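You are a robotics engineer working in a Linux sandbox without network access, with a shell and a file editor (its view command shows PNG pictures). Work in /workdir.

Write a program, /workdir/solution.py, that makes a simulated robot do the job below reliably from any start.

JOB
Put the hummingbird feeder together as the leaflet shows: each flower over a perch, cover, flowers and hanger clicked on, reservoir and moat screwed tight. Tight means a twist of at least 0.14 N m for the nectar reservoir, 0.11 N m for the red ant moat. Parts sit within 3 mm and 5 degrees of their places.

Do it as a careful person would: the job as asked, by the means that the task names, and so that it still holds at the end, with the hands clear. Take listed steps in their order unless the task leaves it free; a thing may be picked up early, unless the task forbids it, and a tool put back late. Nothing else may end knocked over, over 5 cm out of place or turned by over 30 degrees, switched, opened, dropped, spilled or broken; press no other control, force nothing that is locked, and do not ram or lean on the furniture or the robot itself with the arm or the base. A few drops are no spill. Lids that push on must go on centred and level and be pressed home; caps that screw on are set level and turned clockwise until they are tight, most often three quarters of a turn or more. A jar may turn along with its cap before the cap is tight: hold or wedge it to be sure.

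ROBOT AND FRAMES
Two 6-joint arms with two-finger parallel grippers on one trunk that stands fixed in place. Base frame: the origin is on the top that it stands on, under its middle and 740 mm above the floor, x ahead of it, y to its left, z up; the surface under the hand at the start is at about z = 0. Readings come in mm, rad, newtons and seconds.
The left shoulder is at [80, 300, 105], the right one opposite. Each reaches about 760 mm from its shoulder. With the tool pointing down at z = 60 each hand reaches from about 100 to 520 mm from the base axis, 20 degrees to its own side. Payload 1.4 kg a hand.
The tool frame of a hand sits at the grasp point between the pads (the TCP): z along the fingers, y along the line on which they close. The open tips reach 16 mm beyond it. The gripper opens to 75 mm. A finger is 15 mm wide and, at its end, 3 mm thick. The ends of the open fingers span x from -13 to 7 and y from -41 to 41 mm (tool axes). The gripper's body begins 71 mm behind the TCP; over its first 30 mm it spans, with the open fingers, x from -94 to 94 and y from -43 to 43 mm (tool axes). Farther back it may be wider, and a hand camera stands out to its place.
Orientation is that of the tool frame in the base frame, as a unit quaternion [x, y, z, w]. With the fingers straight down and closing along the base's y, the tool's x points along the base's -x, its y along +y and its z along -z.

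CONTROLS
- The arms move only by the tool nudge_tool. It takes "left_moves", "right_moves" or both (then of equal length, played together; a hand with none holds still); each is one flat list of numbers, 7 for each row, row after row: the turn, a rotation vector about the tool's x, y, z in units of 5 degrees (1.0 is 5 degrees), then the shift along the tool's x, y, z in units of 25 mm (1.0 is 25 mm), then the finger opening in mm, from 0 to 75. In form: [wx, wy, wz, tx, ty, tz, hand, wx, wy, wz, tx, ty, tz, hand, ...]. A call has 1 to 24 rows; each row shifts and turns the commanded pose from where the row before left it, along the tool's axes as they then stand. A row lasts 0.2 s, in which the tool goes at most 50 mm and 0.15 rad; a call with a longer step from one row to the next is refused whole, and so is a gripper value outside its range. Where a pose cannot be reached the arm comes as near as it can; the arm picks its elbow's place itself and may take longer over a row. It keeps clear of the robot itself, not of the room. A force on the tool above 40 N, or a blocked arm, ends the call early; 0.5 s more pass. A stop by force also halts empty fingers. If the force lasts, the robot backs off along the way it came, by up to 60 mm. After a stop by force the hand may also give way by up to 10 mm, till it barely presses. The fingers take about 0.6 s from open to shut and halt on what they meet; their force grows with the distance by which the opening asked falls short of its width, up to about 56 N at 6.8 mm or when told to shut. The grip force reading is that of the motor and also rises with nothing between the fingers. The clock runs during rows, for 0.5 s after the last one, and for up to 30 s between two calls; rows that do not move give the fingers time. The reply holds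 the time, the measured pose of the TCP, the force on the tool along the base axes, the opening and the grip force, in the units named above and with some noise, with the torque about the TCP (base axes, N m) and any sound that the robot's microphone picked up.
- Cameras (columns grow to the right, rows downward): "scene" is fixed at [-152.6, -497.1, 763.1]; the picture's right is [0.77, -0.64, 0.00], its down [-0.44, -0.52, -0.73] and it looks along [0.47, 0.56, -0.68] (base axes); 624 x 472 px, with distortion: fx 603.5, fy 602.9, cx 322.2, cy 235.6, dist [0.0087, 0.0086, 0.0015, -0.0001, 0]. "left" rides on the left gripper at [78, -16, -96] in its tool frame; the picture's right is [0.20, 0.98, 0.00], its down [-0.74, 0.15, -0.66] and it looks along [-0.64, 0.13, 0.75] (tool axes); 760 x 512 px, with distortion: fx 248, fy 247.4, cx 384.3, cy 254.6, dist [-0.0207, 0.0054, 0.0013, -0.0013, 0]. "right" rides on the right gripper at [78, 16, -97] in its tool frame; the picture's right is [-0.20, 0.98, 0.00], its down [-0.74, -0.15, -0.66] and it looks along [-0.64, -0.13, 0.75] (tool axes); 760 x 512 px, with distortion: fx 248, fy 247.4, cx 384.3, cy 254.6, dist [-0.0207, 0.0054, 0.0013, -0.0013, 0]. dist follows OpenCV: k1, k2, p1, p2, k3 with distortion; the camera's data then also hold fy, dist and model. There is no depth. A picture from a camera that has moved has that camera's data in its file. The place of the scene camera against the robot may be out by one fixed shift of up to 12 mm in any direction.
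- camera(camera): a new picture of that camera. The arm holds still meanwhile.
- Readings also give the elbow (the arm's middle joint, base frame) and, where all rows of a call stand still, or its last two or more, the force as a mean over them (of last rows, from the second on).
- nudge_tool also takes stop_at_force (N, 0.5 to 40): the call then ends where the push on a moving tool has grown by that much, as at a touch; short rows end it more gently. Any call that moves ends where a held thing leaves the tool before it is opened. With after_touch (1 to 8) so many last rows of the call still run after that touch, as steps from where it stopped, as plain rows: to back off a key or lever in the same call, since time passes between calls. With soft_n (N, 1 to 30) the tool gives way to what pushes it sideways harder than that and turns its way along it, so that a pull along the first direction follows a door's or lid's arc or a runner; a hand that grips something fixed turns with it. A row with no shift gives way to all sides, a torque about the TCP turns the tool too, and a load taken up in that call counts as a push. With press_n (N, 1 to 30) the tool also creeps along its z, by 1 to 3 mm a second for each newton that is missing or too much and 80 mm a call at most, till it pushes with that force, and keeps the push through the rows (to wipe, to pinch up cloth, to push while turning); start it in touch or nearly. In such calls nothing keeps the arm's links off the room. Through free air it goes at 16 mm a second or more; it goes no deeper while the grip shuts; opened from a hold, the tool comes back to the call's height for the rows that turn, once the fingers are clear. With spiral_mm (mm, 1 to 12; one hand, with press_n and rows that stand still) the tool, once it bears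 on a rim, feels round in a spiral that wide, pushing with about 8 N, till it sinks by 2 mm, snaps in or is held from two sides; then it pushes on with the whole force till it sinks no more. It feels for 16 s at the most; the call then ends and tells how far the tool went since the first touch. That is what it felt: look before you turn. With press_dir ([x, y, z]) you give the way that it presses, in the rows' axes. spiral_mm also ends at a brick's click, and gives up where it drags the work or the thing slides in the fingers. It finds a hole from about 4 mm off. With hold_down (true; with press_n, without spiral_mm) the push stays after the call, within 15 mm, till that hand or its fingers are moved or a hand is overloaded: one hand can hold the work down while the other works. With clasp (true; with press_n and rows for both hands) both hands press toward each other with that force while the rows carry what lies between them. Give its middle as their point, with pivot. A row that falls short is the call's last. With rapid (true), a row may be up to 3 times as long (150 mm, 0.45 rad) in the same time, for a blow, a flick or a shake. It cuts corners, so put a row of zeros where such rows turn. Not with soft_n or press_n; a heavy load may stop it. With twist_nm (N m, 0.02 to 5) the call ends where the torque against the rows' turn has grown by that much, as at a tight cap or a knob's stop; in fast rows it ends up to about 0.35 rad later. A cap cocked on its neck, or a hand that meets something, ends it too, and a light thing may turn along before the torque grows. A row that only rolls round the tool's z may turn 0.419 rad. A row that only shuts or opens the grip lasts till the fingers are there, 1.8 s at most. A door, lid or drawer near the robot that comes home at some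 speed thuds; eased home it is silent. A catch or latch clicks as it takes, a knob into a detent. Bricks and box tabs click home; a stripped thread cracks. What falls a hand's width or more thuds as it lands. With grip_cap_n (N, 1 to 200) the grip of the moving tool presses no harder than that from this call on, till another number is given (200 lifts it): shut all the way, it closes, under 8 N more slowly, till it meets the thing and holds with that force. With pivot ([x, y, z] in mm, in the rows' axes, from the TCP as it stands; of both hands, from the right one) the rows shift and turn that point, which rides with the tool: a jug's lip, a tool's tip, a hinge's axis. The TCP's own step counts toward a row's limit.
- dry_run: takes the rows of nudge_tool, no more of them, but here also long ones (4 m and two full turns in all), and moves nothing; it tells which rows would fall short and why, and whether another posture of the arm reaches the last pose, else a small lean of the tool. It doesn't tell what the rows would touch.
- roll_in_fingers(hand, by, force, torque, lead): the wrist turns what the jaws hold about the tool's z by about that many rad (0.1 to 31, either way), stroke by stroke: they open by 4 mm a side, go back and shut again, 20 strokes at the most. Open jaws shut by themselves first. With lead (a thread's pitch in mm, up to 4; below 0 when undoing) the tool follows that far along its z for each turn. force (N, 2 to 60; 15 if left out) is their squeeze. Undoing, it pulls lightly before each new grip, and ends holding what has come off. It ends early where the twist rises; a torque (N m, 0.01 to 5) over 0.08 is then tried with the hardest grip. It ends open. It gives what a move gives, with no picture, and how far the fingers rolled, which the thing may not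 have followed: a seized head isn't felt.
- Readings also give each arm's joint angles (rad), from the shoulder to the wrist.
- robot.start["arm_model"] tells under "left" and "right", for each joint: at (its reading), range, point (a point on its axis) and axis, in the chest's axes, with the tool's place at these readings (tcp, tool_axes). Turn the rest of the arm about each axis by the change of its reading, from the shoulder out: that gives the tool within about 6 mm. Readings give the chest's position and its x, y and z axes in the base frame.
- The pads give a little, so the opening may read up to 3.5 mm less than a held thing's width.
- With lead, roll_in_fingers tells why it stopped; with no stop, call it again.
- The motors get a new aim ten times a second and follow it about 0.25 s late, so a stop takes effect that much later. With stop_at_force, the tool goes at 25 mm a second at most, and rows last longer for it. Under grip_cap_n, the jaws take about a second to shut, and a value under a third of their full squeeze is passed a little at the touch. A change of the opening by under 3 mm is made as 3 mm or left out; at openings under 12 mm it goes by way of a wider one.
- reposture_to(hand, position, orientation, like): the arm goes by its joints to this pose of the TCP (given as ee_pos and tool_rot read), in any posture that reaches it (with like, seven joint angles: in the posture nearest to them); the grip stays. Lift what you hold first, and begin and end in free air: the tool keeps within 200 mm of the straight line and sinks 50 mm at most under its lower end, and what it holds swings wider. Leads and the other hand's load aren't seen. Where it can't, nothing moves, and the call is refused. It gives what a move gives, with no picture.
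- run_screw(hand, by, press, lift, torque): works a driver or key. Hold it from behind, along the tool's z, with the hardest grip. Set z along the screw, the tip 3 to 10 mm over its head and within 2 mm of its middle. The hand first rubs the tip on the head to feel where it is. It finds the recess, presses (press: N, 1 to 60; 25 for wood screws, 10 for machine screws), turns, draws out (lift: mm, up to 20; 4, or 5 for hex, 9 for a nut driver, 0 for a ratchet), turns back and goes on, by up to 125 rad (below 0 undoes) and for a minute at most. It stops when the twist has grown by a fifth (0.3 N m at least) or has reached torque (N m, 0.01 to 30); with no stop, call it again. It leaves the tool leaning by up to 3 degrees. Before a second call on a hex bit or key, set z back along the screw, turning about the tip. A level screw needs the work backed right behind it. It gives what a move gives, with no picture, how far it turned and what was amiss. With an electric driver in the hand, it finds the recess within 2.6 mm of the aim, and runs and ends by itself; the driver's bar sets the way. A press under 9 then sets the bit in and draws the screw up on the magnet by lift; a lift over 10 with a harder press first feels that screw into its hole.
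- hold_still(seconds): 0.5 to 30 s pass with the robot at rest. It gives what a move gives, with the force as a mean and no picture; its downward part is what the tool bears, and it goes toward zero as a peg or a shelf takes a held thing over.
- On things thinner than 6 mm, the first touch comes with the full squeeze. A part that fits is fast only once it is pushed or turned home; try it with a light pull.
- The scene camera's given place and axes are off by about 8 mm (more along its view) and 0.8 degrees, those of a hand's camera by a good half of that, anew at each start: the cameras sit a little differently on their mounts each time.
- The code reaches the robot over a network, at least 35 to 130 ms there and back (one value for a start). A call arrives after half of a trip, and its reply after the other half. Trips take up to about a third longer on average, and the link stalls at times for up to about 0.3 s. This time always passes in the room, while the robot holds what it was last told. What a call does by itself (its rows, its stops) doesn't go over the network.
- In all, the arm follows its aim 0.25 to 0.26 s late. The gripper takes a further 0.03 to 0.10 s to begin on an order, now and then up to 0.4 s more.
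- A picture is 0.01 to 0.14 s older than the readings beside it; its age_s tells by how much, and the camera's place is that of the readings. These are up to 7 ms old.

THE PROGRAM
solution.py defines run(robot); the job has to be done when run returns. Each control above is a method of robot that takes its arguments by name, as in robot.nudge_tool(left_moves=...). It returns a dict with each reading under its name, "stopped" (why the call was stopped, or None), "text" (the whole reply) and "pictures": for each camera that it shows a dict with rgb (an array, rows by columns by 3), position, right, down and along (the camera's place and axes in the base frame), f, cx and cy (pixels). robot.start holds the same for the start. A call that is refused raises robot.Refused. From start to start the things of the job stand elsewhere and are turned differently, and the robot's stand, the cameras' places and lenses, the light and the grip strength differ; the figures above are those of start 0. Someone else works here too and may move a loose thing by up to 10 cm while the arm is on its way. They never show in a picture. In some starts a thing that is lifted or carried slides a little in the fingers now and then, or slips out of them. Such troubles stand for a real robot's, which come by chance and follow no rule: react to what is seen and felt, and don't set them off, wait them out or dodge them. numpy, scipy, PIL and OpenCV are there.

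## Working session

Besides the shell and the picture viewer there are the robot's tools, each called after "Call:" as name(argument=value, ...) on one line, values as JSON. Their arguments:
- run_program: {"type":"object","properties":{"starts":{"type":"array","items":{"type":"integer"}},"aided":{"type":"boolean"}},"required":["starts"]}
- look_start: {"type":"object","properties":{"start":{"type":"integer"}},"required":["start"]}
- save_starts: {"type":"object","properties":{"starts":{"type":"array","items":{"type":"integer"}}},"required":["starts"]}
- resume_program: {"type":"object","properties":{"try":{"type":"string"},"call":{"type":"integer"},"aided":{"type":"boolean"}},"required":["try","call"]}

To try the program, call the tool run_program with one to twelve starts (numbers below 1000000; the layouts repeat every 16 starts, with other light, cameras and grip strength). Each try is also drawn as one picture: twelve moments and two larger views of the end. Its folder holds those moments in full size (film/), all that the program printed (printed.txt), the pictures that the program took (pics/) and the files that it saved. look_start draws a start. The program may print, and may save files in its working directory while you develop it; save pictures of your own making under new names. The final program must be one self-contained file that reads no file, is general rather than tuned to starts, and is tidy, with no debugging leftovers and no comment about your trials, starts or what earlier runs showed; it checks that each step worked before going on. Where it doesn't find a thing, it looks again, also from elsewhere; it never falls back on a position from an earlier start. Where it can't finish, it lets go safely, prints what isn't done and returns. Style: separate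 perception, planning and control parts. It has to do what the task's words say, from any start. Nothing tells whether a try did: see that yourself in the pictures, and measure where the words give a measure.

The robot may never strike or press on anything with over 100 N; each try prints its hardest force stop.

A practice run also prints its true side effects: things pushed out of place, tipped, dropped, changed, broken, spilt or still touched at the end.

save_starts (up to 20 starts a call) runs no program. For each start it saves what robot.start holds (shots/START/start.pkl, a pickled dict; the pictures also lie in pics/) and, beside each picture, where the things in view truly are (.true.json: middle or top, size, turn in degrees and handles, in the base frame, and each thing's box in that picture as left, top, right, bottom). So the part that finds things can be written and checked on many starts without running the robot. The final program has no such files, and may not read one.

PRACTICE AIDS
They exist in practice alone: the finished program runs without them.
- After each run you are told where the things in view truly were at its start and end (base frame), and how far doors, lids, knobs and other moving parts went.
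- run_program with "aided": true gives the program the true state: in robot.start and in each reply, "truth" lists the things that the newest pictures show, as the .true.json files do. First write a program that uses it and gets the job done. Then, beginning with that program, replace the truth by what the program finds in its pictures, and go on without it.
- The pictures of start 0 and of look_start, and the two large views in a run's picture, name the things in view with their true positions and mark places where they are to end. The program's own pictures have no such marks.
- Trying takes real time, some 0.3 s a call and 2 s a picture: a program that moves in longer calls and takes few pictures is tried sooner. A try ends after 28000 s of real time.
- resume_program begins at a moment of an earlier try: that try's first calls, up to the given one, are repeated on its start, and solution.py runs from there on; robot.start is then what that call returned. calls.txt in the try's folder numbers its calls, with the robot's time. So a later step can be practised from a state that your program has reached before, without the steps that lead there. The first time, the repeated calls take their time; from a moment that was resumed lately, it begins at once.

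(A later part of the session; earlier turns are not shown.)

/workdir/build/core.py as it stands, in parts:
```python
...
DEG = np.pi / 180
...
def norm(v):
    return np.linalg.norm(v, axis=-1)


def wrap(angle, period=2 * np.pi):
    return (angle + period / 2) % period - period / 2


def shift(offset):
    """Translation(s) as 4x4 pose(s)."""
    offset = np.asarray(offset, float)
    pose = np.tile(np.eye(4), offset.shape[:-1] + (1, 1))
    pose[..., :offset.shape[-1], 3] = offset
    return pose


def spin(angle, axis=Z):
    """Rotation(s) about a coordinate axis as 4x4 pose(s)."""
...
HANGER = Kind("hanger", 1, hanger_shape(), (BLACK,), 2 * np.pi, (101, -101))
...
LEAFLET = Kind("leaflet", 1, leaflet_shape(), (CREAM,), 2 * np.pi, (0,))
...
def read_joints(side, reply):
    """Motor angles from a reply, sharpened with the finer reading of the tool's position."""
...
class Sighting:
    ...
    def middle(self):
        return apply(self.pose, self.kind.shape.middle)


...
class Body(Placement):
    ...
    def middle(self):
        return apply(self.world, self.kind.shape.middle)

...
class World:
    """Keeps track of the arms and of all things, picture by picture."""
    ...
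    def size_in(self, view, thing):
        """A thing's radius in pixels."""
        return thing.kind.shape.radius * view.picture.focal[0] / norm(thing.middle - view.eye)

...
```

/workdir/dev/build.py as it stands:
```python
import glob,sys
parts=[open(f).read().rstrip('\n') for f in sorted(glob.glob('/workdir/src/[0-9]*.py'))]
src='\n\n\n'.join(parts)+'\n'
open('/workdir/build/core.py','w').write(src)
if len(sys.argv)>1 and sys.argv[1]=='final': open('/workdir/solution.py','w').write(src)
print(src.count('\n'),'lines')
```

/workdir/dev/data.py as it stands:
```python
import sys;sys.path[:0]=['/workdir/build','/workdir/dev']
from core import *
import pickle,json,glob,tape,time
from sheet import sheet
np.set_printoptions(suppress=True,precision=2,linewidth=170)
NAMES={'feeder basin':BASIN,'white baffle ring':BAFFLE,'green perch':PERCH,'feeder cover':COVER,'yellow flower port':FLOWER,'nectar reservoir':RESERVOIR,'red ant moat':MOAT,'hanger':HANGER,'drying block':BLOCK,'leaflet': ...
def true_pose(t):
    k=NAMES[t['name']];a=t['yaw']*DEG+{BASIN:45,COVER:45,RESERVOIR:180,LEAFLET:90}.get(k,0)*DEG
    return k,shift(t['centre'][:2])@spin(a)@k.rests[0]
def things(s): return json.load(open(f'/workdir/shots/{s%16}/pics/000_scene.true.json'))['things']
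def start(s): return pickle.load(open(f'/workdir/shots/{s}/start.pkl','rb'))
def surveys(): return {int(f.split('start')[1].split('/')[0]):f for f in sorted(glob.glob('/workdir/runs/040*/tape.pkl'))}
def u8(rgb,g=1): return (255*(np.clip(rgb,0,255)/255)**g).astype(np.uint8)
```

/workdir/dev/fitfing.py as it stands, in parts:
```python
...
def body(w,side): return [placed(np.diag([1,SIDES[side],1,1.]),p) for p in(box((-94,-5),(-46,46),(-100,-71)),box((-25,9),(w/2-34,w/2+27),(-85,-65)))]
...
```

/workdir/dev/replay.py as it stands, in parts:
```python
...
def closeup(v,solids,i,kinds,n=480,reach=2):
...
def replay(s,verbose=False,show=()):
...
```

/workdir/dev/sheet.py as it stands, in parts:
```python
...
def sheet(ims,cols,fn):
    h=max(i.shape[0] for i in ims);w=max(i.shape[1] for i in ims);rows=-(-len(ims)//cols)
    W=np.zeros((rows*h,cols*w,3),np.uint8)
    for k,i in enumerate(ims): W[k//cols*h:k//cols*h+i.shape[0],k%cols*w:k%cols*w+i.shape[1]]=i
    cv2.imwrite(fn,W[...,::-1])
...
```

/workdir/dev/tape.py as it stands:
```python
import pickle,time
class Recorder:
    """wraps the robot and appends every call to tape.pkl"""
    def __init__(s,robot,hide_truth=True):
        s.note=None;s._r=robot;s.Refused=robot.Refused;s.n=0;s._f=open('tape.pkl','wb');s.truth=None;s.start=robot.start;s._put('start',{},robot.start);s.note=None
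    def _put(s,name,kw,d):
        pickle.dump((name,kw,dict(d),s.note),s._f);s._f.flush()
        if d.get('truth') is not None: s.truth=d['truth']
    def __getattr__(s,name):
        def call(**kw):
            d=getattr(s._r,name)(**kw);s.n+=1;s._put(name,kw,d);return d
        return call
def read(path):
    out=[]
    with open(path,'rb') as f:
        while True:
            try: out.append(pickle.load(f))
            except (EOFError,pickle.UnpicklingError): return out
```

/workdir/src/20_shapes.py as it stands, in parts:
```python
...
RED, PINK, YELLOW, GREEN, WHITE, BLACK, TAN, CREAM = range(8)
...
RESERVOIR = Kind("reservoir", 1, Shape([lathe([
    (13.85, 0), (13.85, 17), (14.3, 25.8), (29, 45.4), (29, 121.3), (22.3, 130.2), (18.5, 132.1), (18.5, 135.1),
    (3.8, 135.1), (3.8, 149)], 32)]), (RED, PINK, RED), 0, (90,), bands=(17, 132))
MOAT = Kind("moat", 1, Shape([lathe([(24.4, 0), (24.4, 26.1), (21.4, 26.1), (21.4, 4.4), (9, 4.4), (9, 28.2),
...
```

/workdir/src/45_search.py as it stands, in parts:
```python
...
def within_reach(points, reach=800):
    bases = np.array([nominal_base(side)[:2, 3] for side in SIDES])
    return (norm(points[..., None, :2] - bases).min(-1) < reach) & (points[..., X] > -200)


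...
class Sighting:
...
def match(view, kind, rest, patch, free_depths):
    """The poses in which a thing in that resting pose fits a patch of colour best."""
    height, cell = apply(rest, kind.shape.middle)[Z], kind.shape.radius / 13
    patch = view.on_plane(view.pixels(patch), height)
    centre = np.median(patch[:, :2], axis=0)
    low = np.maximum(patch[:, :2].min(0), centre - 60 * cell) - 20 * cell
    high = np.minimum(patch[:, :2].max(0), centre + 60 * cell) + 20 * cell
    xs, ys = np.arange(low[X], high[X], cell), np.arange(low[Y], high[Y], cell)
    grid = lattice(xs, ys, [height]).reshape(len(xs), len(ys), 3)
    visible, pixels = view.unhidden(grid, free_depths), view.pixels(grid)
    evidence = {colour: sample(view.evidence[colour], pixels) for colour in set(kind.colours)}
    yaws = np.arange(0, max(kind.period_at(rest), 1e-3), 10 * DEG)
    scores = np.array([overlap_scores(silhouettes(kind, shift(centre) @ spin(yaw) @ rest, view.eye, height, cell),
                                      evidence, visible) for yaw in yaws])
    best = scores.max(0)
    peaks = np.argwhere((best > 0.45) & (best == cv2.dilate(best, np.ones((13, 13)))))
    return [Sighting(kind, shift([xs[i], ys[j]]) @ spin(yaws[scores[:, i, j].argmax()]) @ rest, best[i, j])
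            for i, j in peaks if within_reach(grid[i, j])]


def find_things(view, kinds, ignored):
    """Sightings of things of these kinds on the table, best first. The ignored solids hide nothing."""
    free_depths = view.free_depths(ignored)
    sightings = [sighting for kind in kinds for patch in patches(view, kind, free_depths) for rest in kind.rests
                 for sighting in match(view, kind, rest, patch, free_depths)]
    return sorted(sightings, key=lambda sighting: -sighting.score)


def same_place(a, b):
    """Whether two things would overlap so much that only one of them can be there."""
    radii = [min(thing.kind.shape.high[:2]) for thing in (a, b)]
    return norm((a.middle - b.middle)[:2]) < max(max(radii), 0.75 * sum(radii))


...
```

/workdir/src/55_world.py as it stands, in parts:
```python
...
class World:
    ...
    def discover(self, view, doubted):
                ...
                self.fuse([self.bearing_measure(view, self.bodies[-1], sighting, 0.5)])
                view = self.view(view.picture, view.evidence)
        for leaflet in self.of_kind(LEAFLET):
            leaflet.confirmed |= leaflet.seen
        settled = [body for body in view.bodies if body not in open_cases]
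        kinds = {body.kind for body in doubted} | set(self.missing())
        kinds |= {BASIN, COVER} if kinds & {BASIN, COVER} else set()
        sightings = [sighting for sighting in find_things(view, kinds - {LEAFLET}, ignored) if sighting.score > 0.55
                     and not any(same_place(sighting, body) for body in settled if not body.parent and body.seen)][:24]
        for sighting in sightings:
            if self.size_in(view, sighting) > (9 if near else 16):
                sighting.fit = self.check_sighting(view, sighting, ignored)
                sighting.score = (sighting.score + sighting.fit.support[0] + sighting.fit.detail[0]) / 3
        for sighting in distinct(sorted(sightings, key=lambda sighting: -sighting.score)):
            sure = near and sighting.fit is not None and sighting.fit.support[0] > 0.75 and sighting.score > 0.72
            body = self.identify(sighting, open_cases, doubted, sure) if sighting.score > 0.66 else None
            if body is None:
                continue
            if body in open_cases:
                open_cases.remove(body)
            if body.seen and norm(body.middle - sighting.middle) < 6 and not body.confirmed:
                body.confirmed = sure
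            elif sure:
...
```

View /tmp/s.png

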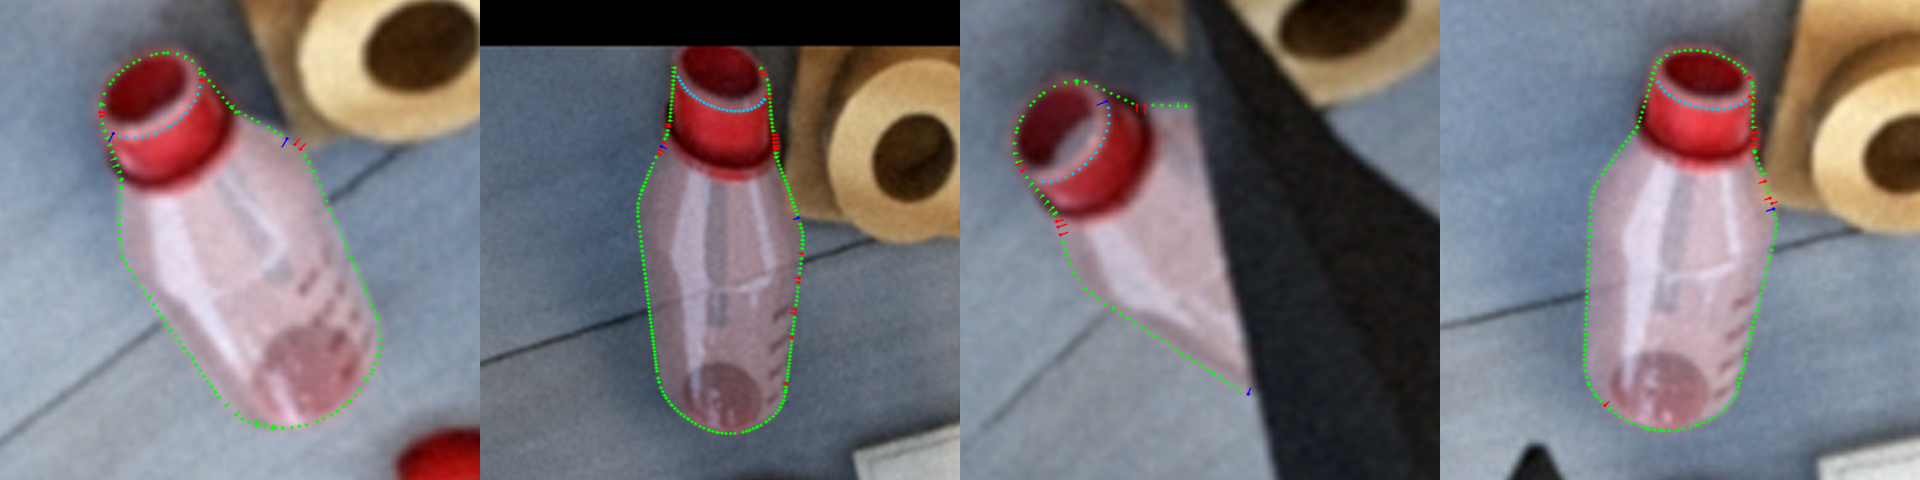

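```bash
cd /workdir; export OMP_NUM_THREADS=1; python3 - <<'E'
p='/workdir/src/20_shapes.py';s=open(p).read()
s=s.replace("""    (13.85, 0), (13.85, 17), (14.3, 25.8), (29, 45.4), (29, 121.3), (22.3, 130.2), (18.5, 132.1), (18.5, 135.1),
    (3.8, 135.1), (3.8, 149)], 32)]), (RED, PINK, RED), 0, (90,), bands=(17, 132))""","""    (13.85, 0), (13.85, 16.5), (17.3, 17), (17.5, 21.5), (29, 46.2), (29, 120.7), (24.5, 127.7), (18.7, 132.3),
    (18.7, 134.8), (3.7, 135), (3.7, 148.3)], 32)]), (RED, PINK, RED), 0, (90,), bands=(18, 132))""")
open(p,'w').write(s)
p='/workdir/src/45_search.py';s=open(p).read()
old=s[s.index("    best = scores.max(0)\n    peaks"):s.index("def find_things")]
new='''    best, found = scores.max(0), []
    for i, j in np.argwhere((best > 0.45) & (best == cv2.dilate(best, np.ones((13, 13)))) & within_reach(grid)):
        first = scores[:, i, j].argmax()
        other_end = scores * (abs(wrap(yaws - yaws[first])) > 2)[:, None, None] * (norm(grid - grid[i, j]) < 5 * cell)
        for turn, row, column in ((first, i, j), np.unravel_index(other_end.argmax(), scores.shape)):
            if turn == first and (row, column) == (i, j) or other_end[turn, row, column] > best[i, j] - 0.1:
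                found.append(Sighting(kind, shift([xs[row], ys[column]]) @ spin(yaws[turn]) @ rest,
                                      scores[turn, row, column]))
    return found


'''
s=s.replace(old,new);open(p,'w').write(s)
p='/workdir/src/55_world.py';s=open(p).read()
s=s.replace("and body.seen)][:24]","and body.seen)][:32]").replace("sighting.fit.support[0] > 0.75 and sighting.score > 0.72","sighting.fit.support[0] > 0.72 and sighting.score > 0.7");open(p,'w').write(s)
E
python3 dev/build.py; (python3 dev/replay.py 10 | tail -1 | cut -c1-200) & cat > /tmp/d4.py <<'E'
import sys;sys.path.insert(0,'/workdir/dev')
from data import *
from scipy.optimize import minimize_scalar
D=[]
for s,f in surveys().items():
    Tp=tape.read(f);seq={'left':[],'right':[]}
    for n,kw,d,note in Tp[1:]:
        if n=='nudge_tool':
            tag,side,a,b=note;q=read_joints(side,d)
            if seq[side] and (seq[side][-1][1]==b).all(): seq[side].pop()
            seq[side].append((tag,b,q))
    for side in seq: D.append(seq[side])
for j in range(6):
    def err(db,show=False):
        E=[];dq=[]
        for S in D:
            sl=db*np.sign(S[5][1][j]-S[4][1][j])
            for p,c in zip(S[5:],S[6:]):
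                d=c[1][j]-p[1][j];n=np.clip(sl+d,-db,db);E.append(c[2][j]-p[2][j]-(d-(n-sl)));sl=n;dq.append(d)
        return np.array(E)/DEG if show else np.std(E)
    r=minimize_scalar(err,bounds=(0,.02),method='bounded',options=dict(xatol=1e-5));print(j,'db',round(r.x/DEG,3),'rms',round(r.fun/DEG,3),'max',abs(err(r.x,True)).max().round(2))
E
python3 /tmp/d4.py; wait
```

```text
1433 lines
0 db 1.14 rms 0.287 max 1.07
1 db 0.147 rms 0.186 max 0.5
2 db 1.146 rms 0.224 max 0.52
3 db 0.553 rms 0.125 max 0.49
4 db 0.414 rms 0.178 max 0.51
5 db 0.708 rms 0.135 max 0.41
S 10 40s baf0 bas0 cov3 dry1 flo1 flo1 flo0 flo1 han0 lea2 moa1 per0 per4 per1 per1 | false:  | unseen: res
```

```bash
cd /workdir; export OMP_NUM_THREADS=1; cat >> /tmp/d4.py <<'E'
for S in D[:2]:
  for p,c in zip(S[4:],S[5:]): print(c[0],'dcmd',((c[1]-p[1])/DEG),'cmd-meas',(c[1]-c[2])/DEG)
Tp=tape.read(surveys()[2]);print([round(d['clock'],2) for n,kw,d,_ in Tp[1:] if n=='nudge_tool'][5:13],[len(kw.get('left_moves',[]))//7 for n,kw,d,_ in Tp[1:] if n=='nudge_tool'][5:13])
E
python3 /tmp/d4.py | tail -15; python3 dev/replay.py 10 | cut -c1-8,100-200
```

```text
big dcmd [ 22.51  11.29 -19.88  -3.77  11.71  77.24] cmd-meas [-0.1  -0.16  0.22 -0.31  0.29  0.17]
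small dcmd [ 0.08  0.19  0.08 -0.6   0.41  0.2 ] cmd-meas [-0.12  0.04  0.2  -0.56  0.33  0.37]
small dcmd [-0.39  0.14  0.13  0.93 -0.38  0.42] cmd-meas [-0.21 -0.04  0.36  0.28 -0.06  0.34]
small dcmd [ 0.14 -0.37 -0.32 -0.06 -0.01 -0.76] cmd-meas [ 0.15 -0.3   0.03  0.22  0.01 -0.01]
small dcmd [-0.28 -0.11  0.12 -0.59  1.46  1.29] cmd-meas [-0.07 -0.27  0.15 -0.27  0.48  0.58]
small dcmd [-0.17 -0.29 -0.04  0.12 -1.38 -1.05] cmd-meas [-0.2  -0.36  0.12 -0.16 -0.3  -0.41]
small dcmd [ 1.83 -0.2  -0.18  2.53  0.64  0.66] cmd-meas [-0.19 -0.28  0.1   0.47  0.14  0.07]
big dcmd [-22.51  11.29 -19.88  -3.77 -11.71 -77.24] cmd-meas [-0.   -0.24  0.46 -0.68 -0.53 -0.29]
small dcmd [-0.12 -0.38  0.04  0.05 -0.56 -0.31] cmd-meas [ 0.07 -0.43  0.29 -0.44 -0.35 -0.14]
small dcmd [ 0.08 -0.16 -0.09  0.06  0.6  -0.27] cmd-meas [ 0.15 -0.09  0.08 -0.37  0.24 -0.18]
small dcmd [ 0.18  0.75  0.13 -0.48  0.29  0.35] cmd-meas [-0.04 -0.15  0.32 -0.57  0.15  0.06]
small dcmd [ 0.37 -0.82  0.45  0.35 -1.77 -0.13] cmd-meas [ 0.32 -0.07  0.26 -0.2  -0.23  0.04]
small dcmd [-0.49  0.68 -0.75 -0.48  1.52  0.15] cmd-meas [ 0.18  0.09  0.2  -0.68  0.48  0.07]
small dcmd [ 0.12  0.37 -0.72  0.8   1.31 -0.13] cmd-meas [ 0.04 -0.04  0.09  0.09  0.18 -0.05]
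[19.0, 22.4, 24.1, 25.5, 26.9, 28.4, 29.8, 31.2] [5, 13, 4, 4, 4, 4, 4, 4]
start 12?3 per0 | false: han | unseen: baf flo res
0 l 1.8s?3 per0 | false: han | unseen: baf flo res
1 l 1.6s3 per0 | false: han | unseen: baf flo res
2 s 6.8s2 per?3 per0 | false: han | unseen: baf res
3 l 1.7snseen: baf res
4 l 1.0s| unseen: res
5 s 4.0s false:  | unseen: 
6 l 0.6s| unseen: res
7 l 0.5sseen: res
8 r 0.4seen: res
9 r 0.4seen: res
10 s 4.3seen: res
11 r 1.2| unseen: res
12 r 0.5seen: res
13 s 4.6seen: res
14 r 0.3seen: res
15 r 0.5seen: res
S 10 42seen: res
```

```bash
cd /workdir; export OMP_NUM_THREADS=1; python3 - <<'E'
p='/workdir/src/45_search.py';s=open(p).read()
s=s.replace("""    return norm((a.middle - b.middle)[:2]) < max(max(radii), 0.75 * sum(radii))""","""    return LEAFLET not in (a.kind, b.kind) and norm((a.middle - b.middle)[:2]) < max(*radii, 0.75 * sum(radii))""")
open(p,'w').write(s)
E
python3 dev/build.py; python3 - <<'E' | cut -c1-200
import sys;sys.path.insert(0,'/workdir/dev')
from replay import *
from multiprocessing import Pool
def f(s): replay(s)
Pool(2).map(f,list(surveys()))
E
ls runs | tail -5; cat runs/03[5-9]*/solution.py 2>/dev/null | head -60; ls runs/039*
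```

```text
1433 lines
S 10 43s baf0 bas0 cov2 dry1 flo1 flo1 flo0 flo1 han0 lea3 moa1 per1 per3 per1 per1 res2 | false:  | unseen: 
S 14 39s baf2 bas1 cov2/-14° dry1 flo4 flo3 flo5 flo1 han1 lea1 moa0 per0 per1 per1 per1 res2 | false:  | unseen: 
S 3 40s baf1 bas0 cov2 dry1 flo2 flo0 flo0 flo0 han1 lea7 moa1 per2 per1 per2 per2 res1 | false:  | unseen: 
S 6 45s baf3 bas0 cov2 dry1 flo1 flo1 flo1 han1 lea2 moa0 per1 per2 per1 per1 res2 | false: flo!! | unseen: 
S 11 40s baf1 bas0 cov1 dry1 flo?0 flo?1 flo1 flo0 han1 lea2 moa0 per1 per1 per1 per1 res2 | false: flo | unseen: 
S 12 37s baf1 bas1 cov1 dry1 flo0 flo1 flo0 flo1 han1 lea2 moa1 per1 per0 per0 per0 res1 | false:  | unseen: 
S 2 58s baf0 bas1 cov3 dry1 flo1 flo0 flo1 flo1 lea1 moa1 per0 per0 per1 per1 res1 | false: han!! | unseen: han
S 8 47s baf?2 bas2 cov1 dry1 flo1 flo0 flo1 flo2 han2 lea2 moa1 per3 per4 per1 per1 res0 | false:  | unseen: 
040_start14
040_start2
040_start3
040_start6
040_start8
import sys;sys.path.insert(0,'/workdir/dev')
from lib2 import *
def run(robot):
    g=Rig(robot,('034_start0',14));L,R=g.L,g.R;g.n=594
    X=L.Xc;f0=0
    for f in(5,10,15,20,23,26,29,32,35):
        d=push(L,X,f,f0,8);f0=f
        if d.get('heard') or d['stopped']: break
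    g.pic('left','down',['hanger','cover'])
    push(L,X,0,f,8,6);L.line(up(L.Xc,6),2);g.pic('left','lift',['hanger','basin','cover'])
import sys;sys.path.insert(0,'/workdir/dev')
from lib2 import *
def run(robot):
    g=Rig(robot,('009_start0',53));L,R=g.L,g.R
    X=P([245.6,72,55],np.degrees(np.arctan2(-L.X[1,0],-L.X[0,0])),0);L.line(X,3);L.settle(X,3);g.pic('left','over',['basin','cover']);L.line(up(X,-4),2);g.pic('left','over',['basin','cover'])
    f0=0
    for f in(3,6,10,13,16,19,22,25,28,31,34):
        d=push(L,X,f,f0,10);f0=f
        if f in(6,16,25):g.pic('left','down',['cover'])
        if d.get('heard') or d['stopped']: break
    g.pic('left','down',['cover'])
    push(L,X,0,f,10,6);L.line(up(L.Xc,6),2);g.pic('left','lift',['basin','cover'])
import sys;sys.path.insert(0,'/workdir/dev')
from lib2 import *
def run(robot):
    g=Rig(robot,('034_start0',14));L,R=g.L,g.R;g.n=594
    X=L.Xc;L.line(up(X,14),2);g.pic('left','lift',['basin','cover']);L.turn(np.r_[X[:2,3],0],-3,1);L.line(up(L.Xc,-14),1.5);X=L.Xc;g.pic('left','down',['basin','cover']);f0=0
    for f in(5,10,15,20,23,26,29,32):
        d=push(L,X,f,f0,8);f0=f
        if d.get('heard') or d['stopped']: break
    g.pic('left','down',['hanger','cover'])
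    L.line(up(X,6),2);g.pic('left','lift',['basin','cover'])
import sys;sys.path.insert(0,'/workdir/dev')
from lib2 import *
def find(d,name):
    return [t for t in d['truth'] if name in t['name']]
def run(robot):
    g=Rig(robot,('034_start0',14));L,R=g.L,g.R;g.n=594
    X=up(L.Xc,13);L.line(X,2);L.turn(np.r_[X[:2,3],0],-3,1);X=L.Xc
    for dz in(0,-3,-2,-2,-3,-3):
        d=g.pic('left','lift',['cover']);e=np.array([222,63.3,0])-np.r_[find(d,'cover')[0]['centre'][:2],0]
        X=T(None,e*.8+[0,0,dz])@L.X;L.line(X,1.5)
    f0=0
    for f in(5,10,15,20,23,26,29,32):
        d=push(L,X,f,f0,8);f0=f
        if d.get('heard') or d['stopped']: break
    g.pic('left','down',['hanger','cover'])
    L.line(up(X,6),2);g.pic('left','lift',['basin','cover'])
import sys;sys.path[:0]=['/workdir/build','/workdir/dev']
from core import *
from tape import Recorder
import time
POSES=[(12,230,200,20,-45),(0,270,250,38,0),(48,250,220,28,12),(58,190,160,5,35),(25,190,150,12,-80),(0,250,200,15,0)]
def survey_q(side,pan,r,z,pitch,yaw):
    s=-SIDES[side];return backward(spin(s*pan*DEG)@shift([r,0,z])@tool_down(s*yaw*DEG,pitch*DEG))
def run(robot):
    t0=time.time();print('begin',t0)
    r=Recorder(robot);rng=np.random.default_rng(1)
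    for side in SIDES:
        aim=read_joints(side,robot.start)
runs/039_start0:
film
film.png
pics
printed.txt
solution.py
tape.pkl

runs/039_start1:
film
film.png
pics
printed.txt
solution.py
tape.pkl

runs/039_start10:
film
film.png
pics
printed.txt
solution.py
tape.pkl

runs/039_start11:
film
film.png
pics
printed.txt
solution.py
tape.pkl

runs/039_start2:
film
film.png
pics
printed.txt
solution.py
tape.pkl

runs/039_start3:
film
film.png
pics
printed.txt
solution.py
tape.pkl

runs/039_start4:
film
film.png
pics
printed.txt
solution.py
tape.pkl

runs/039_start5:
film
film.png
pics
printed.txt
solution.py
tape.pkl

runs/039_start6:
film
film.png
pics
printed.txt
solution.py
tape.pkl

runs/039_start7:
film
film.png
pics
printed.txt
solution.py
tape.pkl

runs/039_start8:
film
film.png
pics
printed.txt
solution.py
tape.pkl

runs/039_start9:
film
film.png
pics
printed.txt
solution.py
tape.pkl
```

```bash
cd /workdir; export OMP_NUM_THREADS=1; cat > /tmp/d1.py <<'E'
import sys;sys.path.insert(0,'/workdir/dev')
from replay import *
ims=[];old=World.check_sighting
def cs(w,v,x,ig):
    f=old(w,v,x,ig)
    if x.kind is HANGER and f.support[0]>.6 and v.picture.camera!='scene' and len(ims)<8:
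        so=[s for i,s in enumerate(v.solids) if i not in ig]+[(x.kind.shape,f.poses[0])];ki=[s for i,s in enumerate(v.kinds) if i not in ig]+[x.kind]
        ims.append(closeup(v,so,len(so)-1,ki,300));print(s,x.middle.round(),round(x.score,2),f.support,f.detail,round(w.size_in(v,x)))
    return f
World.check_sighting=cs
for s in(2,10,12): replay(s)
sheet(ims,4,'/tmp/s.png')
E
python3 /tmp/d1.py | cut -c1-100
```

```text
2 [194. 962.   8.] 0.79 [0.65] [0.63] 10
2 [194. 962.   8.] 0.78 [0.68] [0.67] 10
2 [195. 961.   8.] 0.78 [0.64] [0.63] 10
2 [195. 964.   8.] 0.78 [0.66] [0.64] 10
2 [432. 961.   8.] 0.63 [0.71] [0.69] 10
2 [430. 964.   8.] 0.62 [0.78] [0.75] 10
2 [430. 961.   8.] 0.61 [0.68] [0.66] 10
2 [430. 964.   8.] 0.61 [0.77] [0.74] 10
S 2 56s baf0 bas1 cov3 dry1 flo1 flo0 flo1 flo1 lea1 moa1 per0 per0 per1 per1 res1 | false: han!! | 
S 10 44s baf0 bas0 cov2 dry1 flo1 flo1 flo0 flo1 han0 lea3 moa1 per1 per3 per1 per1 res2 | false:  |
S 12 36s baf1 bas1 cov1 dry1 flo0 flo1 flo0 flo1 han1 lea2 moa1 per1 per0 per0 per0 res1 | false:  |
```

View /tmp/s.png

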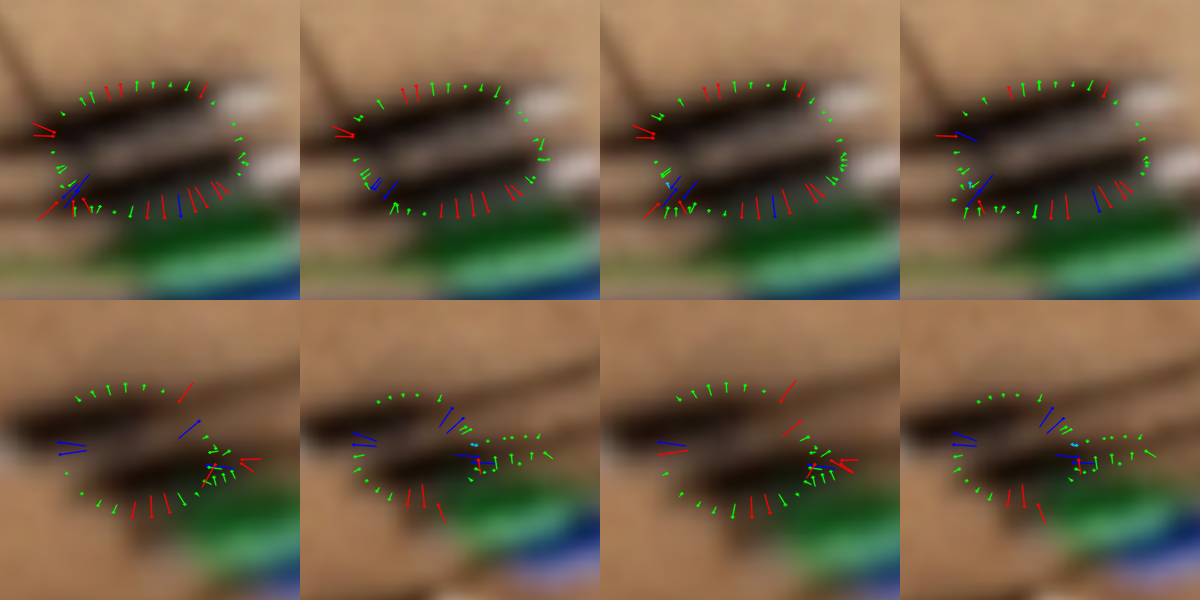

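```bash
cd /workdir; grep -l "turn" runs/0[12]*/printed.txt | tr '\n' ' '; echo; for r in $(grep -l "turn " runs/0[123]*/printed.txt | tail -4); do echo == $r; sed -n '3,40p' $(dirname $r)/solution.py | cut -c1-230 | head -24; grep -E "turn |press" $r | cut -c1-135 | tail -16; done
```

```text
runs/010_start0/printed.txt runs/014_start0/printed.txt runs/015_start0/printed.txt runs/016_start0/printed.txt runs/017_start0/printed.txt runs/018_start0/printed.txt runs/019_start0/printed.txt runs/020_start0/printed.txt runs/021_start0/printed.txt runs/022_start0/printed.txt runs/024_start0/printed.txt runs/025_start0/printed.txt runs/026_start0/printed.txt runs/028_start0/printed.txt 
== runs/026_start0/printed.txt
import time
def find(d,name):
    return [t for t in d['truth'] if name in t['name']]
def stroke(s,c,deg,n,lead,dz=0,**kw):
    A=s.Xc;C=T(None,c);u=np.arange(0,n+1)/n;u=u-.6*np.sin(2*np.pi*u)/(2*np.pi)
    qs=np.array([solve(s.side,up(C@T(Rz(D(deg*x)))@inv(C)@A,dz*x)) for x in u])
    v=np.gradient(np.vstack([qs,qs[-1]]),axis=0)[:-1]/.2
    qs=qs+v*np.array([0,0,0,1,1,1])*lead
    y0=s.X[:3,:3];d=s.play(list(qs[1:])+[solve(s.side,up(C@T(Rz(D(deg)))@inv(C)@A,dz))],**kw);s.rep('turn %.1f'%np.degrees(logR(s.X[:3,:3]@y0.T)[2]))
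def run(robot):
    g=Rig(robot,('024_start0',389));L,R=g.L,g.R
    R.hand(66)
    for k in range(10):
        t=time.time()
        d=g.pic('left','free',['moat','basin']);m=find(d,'moat')[0];B=np.r_[m['centre'][:2],0];z=m['foot_top_z'][0]+20
        X=P(B+[0,0,z],63+45,28)
        if k: stroke(R,B,95,22,.15)
        R.line(X,3);R.settle(X,3);R.hand(0,grip_cap_n=18);R.line(up(R.Xc,-1));R.rep('regrip')
        lead=[.15,.1,.2,.15,0,.15,.25,.15,.15,.15][k];print('lead',lead)
        stroke(R,np.r_[R.X[:2,3],0],-95,22,lead,-.3)
        R.hand(66);g.mark('stroke %.1f'%(time.time()-t))
    g.pic('left','free',['moat','basin'])
[411] r turn 94.2 p [246.3  77.4 187.6]  F [0.1 0.9 0.6] M [ 0.01 -0.06  0.01] w 66.1 0.0
[418] r turn -94.8 p [239.8  79.8 191.9]  F [-0.7 -4.1  0.3] M [ 0.02 -0.03  0.01] w 48.4 14.1
[422] r turn 94.3 p [242.3  81.3 194.1]  F [-2.  -3.2 -2.3] M [ 0.01 -0.03  0.03] w 66.4 0.2
[429] r turn -94.3 p [237.2  79.8 188.1]  F [ 0.7 -3.4  0.5] M [ 0.02 -0.05  0.09] w 47.9 15.9
[433] r turn 94.4 p [238.2  81.5 187.3]  F [-2.3 -3.2 -2.8] M [-0.01 -0.04 -0.06] w 66.1 0.0
[440] r turn -93.4 p [238.4  81.1 186.3]  F [1.6 2.5 4.1] M [-0.14  0.09  0.27] w 47.9 15.2
[444] r turn 94.4 p [243.4  80.7 185.3]  F [-2.3 -2.4 -1.3] M [ 0.01  0.   -0.01] w 66.1 0.0
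[449] r turn -93.9 p [237.2  81.5 188.2]  F [-1.1 -3.  -0.3] M [ 0.16 -0.07  0.16] w 47.9 15.7
[453] r turn 94.3 p [240.9  83.2 188.4]  F [-1.9 -1.6 -1.2] M [-0.02 -0.05 -0.03] w 66.1 0.1
[460] r turn -94.9 p [234.5  84.4 191.4]  F [ 0.  -2.4  0.2] M [ 0.06 -0.11  0.07] w 47.9 15.0
[464] r turn 94.1 p [235.4  88.2 190.2]  F [-2.2 -2.9 -2.5] M [-0.01 -0.01 -0.02] w 65.8 0.0
[470] r turn -94.0 p [230.3  83.7 190.1]  F [-0.6 -4.  -0.2] M [ 0.03 -0.08  0.17] w 47.9 15.1
[474] r turn 94.1 p [224.8  90.5 190.2]  F [-3.4 -3.  -2.9] M [ 0.02 -0.04 -0.06] w 66.1 0.0
[481] r turn -94.7 p [227.9  82.1 186.3]  F [0.4 3.1 4.7] M [0.14 0.13 0.15] w 47.9 15.6
[485] r turn 94.3 p [223.5  86.3 185.9]  F [-1.9 -3.  -2. ] M [ 0.04 -0.02 -0.05] w 65.8 0.1
[492] r turn -93.4 p [225.   85.  192.1]  F [ 1.6 -0.4  6.8] M [-0.04  0.08  0.15] w 47.9 15.6
== runs/028_start0/printed.txt
def find(d,name):
    return [t for t in d['truth'] if name in t['name']]
def run(robot):
    g=Rig(robot,('026_start0',494));L,R=g.L,g.R
    R.turn(np.r_[R.X[:2,3],0],45,3);R.line(up(R.Xc@T(None,[0,0,-15]),12),5);R.line(up(R.Xc@T(None,[0,0,-25]),10),10);R.joint(P([300,-80,220],50,35),grip=45)
    u=Rz(D(-88))@[1,0,0];b=np.array([447,-42,0])-u*13;b[2]=19.5
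    X=P(b,92,25);R.joint(up(X,60));R.line(up(X,25),6);R.settle(up(X,25),3);g.pic('right','above',['hanger']);R.line(X,4);R.settle(X,3);g.pic('right','at',['hanger'])
    R.hand(0,grip_cap_n=15);g.pic('right','grip',['hanger']);R.line(up(X,60),6);g.pic('right','lifted',['hanger'])
    g.mark('hanger lifted')
[495] r turn 41.4 p [228.   84.2 187.7]  F [3.4 4.  0.1] M [ 0.    0.37 -0.32] w 65.5 0.0
== runs/037_start0/printed.txt
def run(robot):
    g=Rig(robot,('034_start0',14));L,R=g.L,g.R;g.n=594
    X=L.Xc;L.line(up(X,14),2);g.pic('left','lift',['basin','cover']);L.turn(np.r_[X[:2,3],0],-3,1);L.line(up(L.Xc,-14),1.5);X=L.Xc;g.pic('left','down',['basin','cover']);f0=0
    for f in(5,10,15,20,23,26,29,32):
        d=push(L,X,f,f0,8);f0=f
        if d.get('heard') or d['stopped']: break
    g.pic('left','down',['hanger','cover'])
    L.line(up(X,6),2);g.pic('left','lift',['basin','cover'])
[597] l turn -1.6 p [223.5  62.7 234. ]  F [ 0.3 -2.3 -0.8] M [-0.02 -0.02  0.03] w 15.4 27.4
== runs/038_start0/printed.txt
def find(d,name):
    return [t for t in d['truth'] if name in t['name']]
def run(robot):
    g=Rig(robot,('034_start0',14));L,R=g.L,g.R;g.n=594
    X=up(L.Xc,13);L.line(X,2);L.turn(np.r_[X[:2,3],0],-3,1);X=L.Xc
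    for dz in(0,-3,-2,-2,-3,-3):
        d=g.pic('left','lift',['cover']);e=np.array([222,63.3,0])-np.r_[find(d,'cover')[0]['centre'][:2],0]
        X=T(None,e*.8+[0,0,dz])@L.X;L.line(X,1.5)
    f0=0
    for f in(5,10,15,20,23,26,29,32):
        d=push(L,X,f,f0,8);f0=f
        if d.get('heard') or d['stopped']: break
    g.pic('left','down',['hanger','cover'])
    L.line(up(X,6),2);g.pic('left','lift',['basin','cover'])
[596] l turn -1.7 p [223.3  63.4 233.1]  F [ 0.2 -2.5  0.1] M [-0.04  0.    0.03] w 15.4 27.4
```

```bash
cd /workdir; for r in 018 019 020 021 022; do echo == $r; grep -E "turn |press" runs/${r}_start0/printed.txt | cut -c1-125 | tail -7; done; tail -12 runs/022_start0/solution.py | cut -c1-250; tail -8 runs/020_start0/solution.py | cut -c1-250
```

```text
== 018
[267] l turn -3.3 p [232.7  64.6 143.7]  F [-2.2  1.9  7.2] M [ 0.06 -0.03  0.49] w 56.8 13.1
[268] l turn -3.3 p [232.3  64.8 143.7]  F [ 3.7 -2.1 10.1] M [0.07 0.03 0.4 ] w 56.8 13.4
[269] l turn -2.9 p [231.7  64.9 143.6]  F [-1.3  0.1  6.3] M [ 0.09 -0.05  0.39] w 56.8 13.2
[270] l turn -2.9 p [230.6  65.  143.4]  F [-1.2  0.8  6.2] M [ 0.06 -0.03  0.39] w 56.8 12.7
     T turn feeder basin [232.0, 64.0, 13.0] yaw 61.0 tilt 0 [0.0, 26.0]
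     T turn feeder cover [232.0, 64.0, 34.0] yaw -27.0 tilt 0 [19.0, 48.0]
     T turn nectar reservoir [231.0, 64.0, 107.0] yaw 17.0 tilt 0 [32.0, 181.0]
== 019
     T turn feeder cover [242.0, 66.0, 34.0] yaw -2.0 tilt 0 [19.0, 48.0]
     T turn nectar reservoir [242.0, 66.0, 107.0] yaw 42.0 tilt 0 [32.0, 181.0]
     T turn feeder cover [242.0, 66.0, 34.0] yaw -2.0 tilt 1 [19.0, 50.0]
     T turn nectar reservoir [242.0, 67.0, 107.0] yaw 42.0 tilt 1 [32.0, 182.0]
     T turn feeder cover [242.0, 66.0, 35.0] yaw -3.0 tilt 1 [19.0, 50.0]
     T turn nectar reservoir [241.0, 66.0, 108.0] yaw 41.0 tilt 1 [33.0, 183.0]
== 020
== 021
[246] l turn -58.3 p [245.4  72.1 150.8]  F [-0.9  1.5 -1. ] M [-0.02  0.02  0.02] w 75.0 0.1
== 022
[246] l turn -58.3 p [245.4  72.1 150.8]  F [-0.9  1.5 -1. ] M [-0.02  0.02  0.02] w 75.0 0.1
[264] l press30 p [241.9  65.  135.4]  F [ 0.5 -1.2  8.7] M [ 0.02 -0.08  0.01] w 56.6 34.1
     T pressed feeder basin [242.0, 65.0, 13.0] yaw 86.0 tilt 0 [0.0, 26.0]
     T pressed feeder cover [242.0, 65.0, 35.0] yaw -2.0 tilt 0 [20.0, 49.0]
[268] l press30 p [241.1  63.8 135.5]  F [ 1.7  1.  10.9] M [-0.16  0.12  0.11] w 56.6 33.7
     T pressed feeder basin [242.0, 65.0, 13.0] yaw 86.0 tilt 0 [0.0, 26.0]
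     T pressed feeder cover [242.0, 65.0, 35.0] yaw -2.0 tilt 0 [20.0, 49.0]
    L.turn(B,-60,6);X=P(B+[0,0,136],yaw,0);L.line(X,3)
    L.settle(X,3);L.hand(0,grip_cap_n=40)
    X=L.Xc;X=up(X,-5);L.line(X,2)
    for a in np.arange(1,10,1.):
        d=L.line(X@T(Rx(D(a))));L.rep('tilt')
        if d.get('heard'): break
    L.line(up(X,5));L.hand(75);g.pic('right','free',['cover'])
    L.settle(P(B+[0,0,136],yaw,0),3);L.hand(0,grip_cap_n=40);X=L.Xc;g.mark('popped')
    L.press(30,spiral_mm=1);L.resync();g.pic('right','pressed',['basin','cover'])
    L.line(up(L.X,10),3);L.rep('lift');g.pic('right','lift',['basin','cover'])
    L.press(30,spiral_mm=2);L.resync();g.pic('right','pressed',['basin','cover'])
    L.line(up(L.X,10),3);L.rep('lift');g.pic('right','lift',['basin','cover'])
    L.line(X);L.hand(75);g.pic('right','free',['reser','cover','basin'])
    L.settle(P(B+[0,0,148],yaw,0),3);L.hand(0,grip_cap_n=25);X=L.Xc
    for h in(2,4,6,8,10,12,14,6,0): L.line(up(X,-h));L.rep(f'h{h}')
    g.pic('right','turn',['reser','cover'])
    L.line(up(X,8),3);L.rep('lift');g.pic('right','lift',['reser','basin','cover'])
    for h in(0,-3,-6,-9,-12,0): L.line(up(X,h),3);L.rep(f'h{h}')
    g.pic('right','turn',['reser','basin','cover'])
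    g.mark('tight')
```

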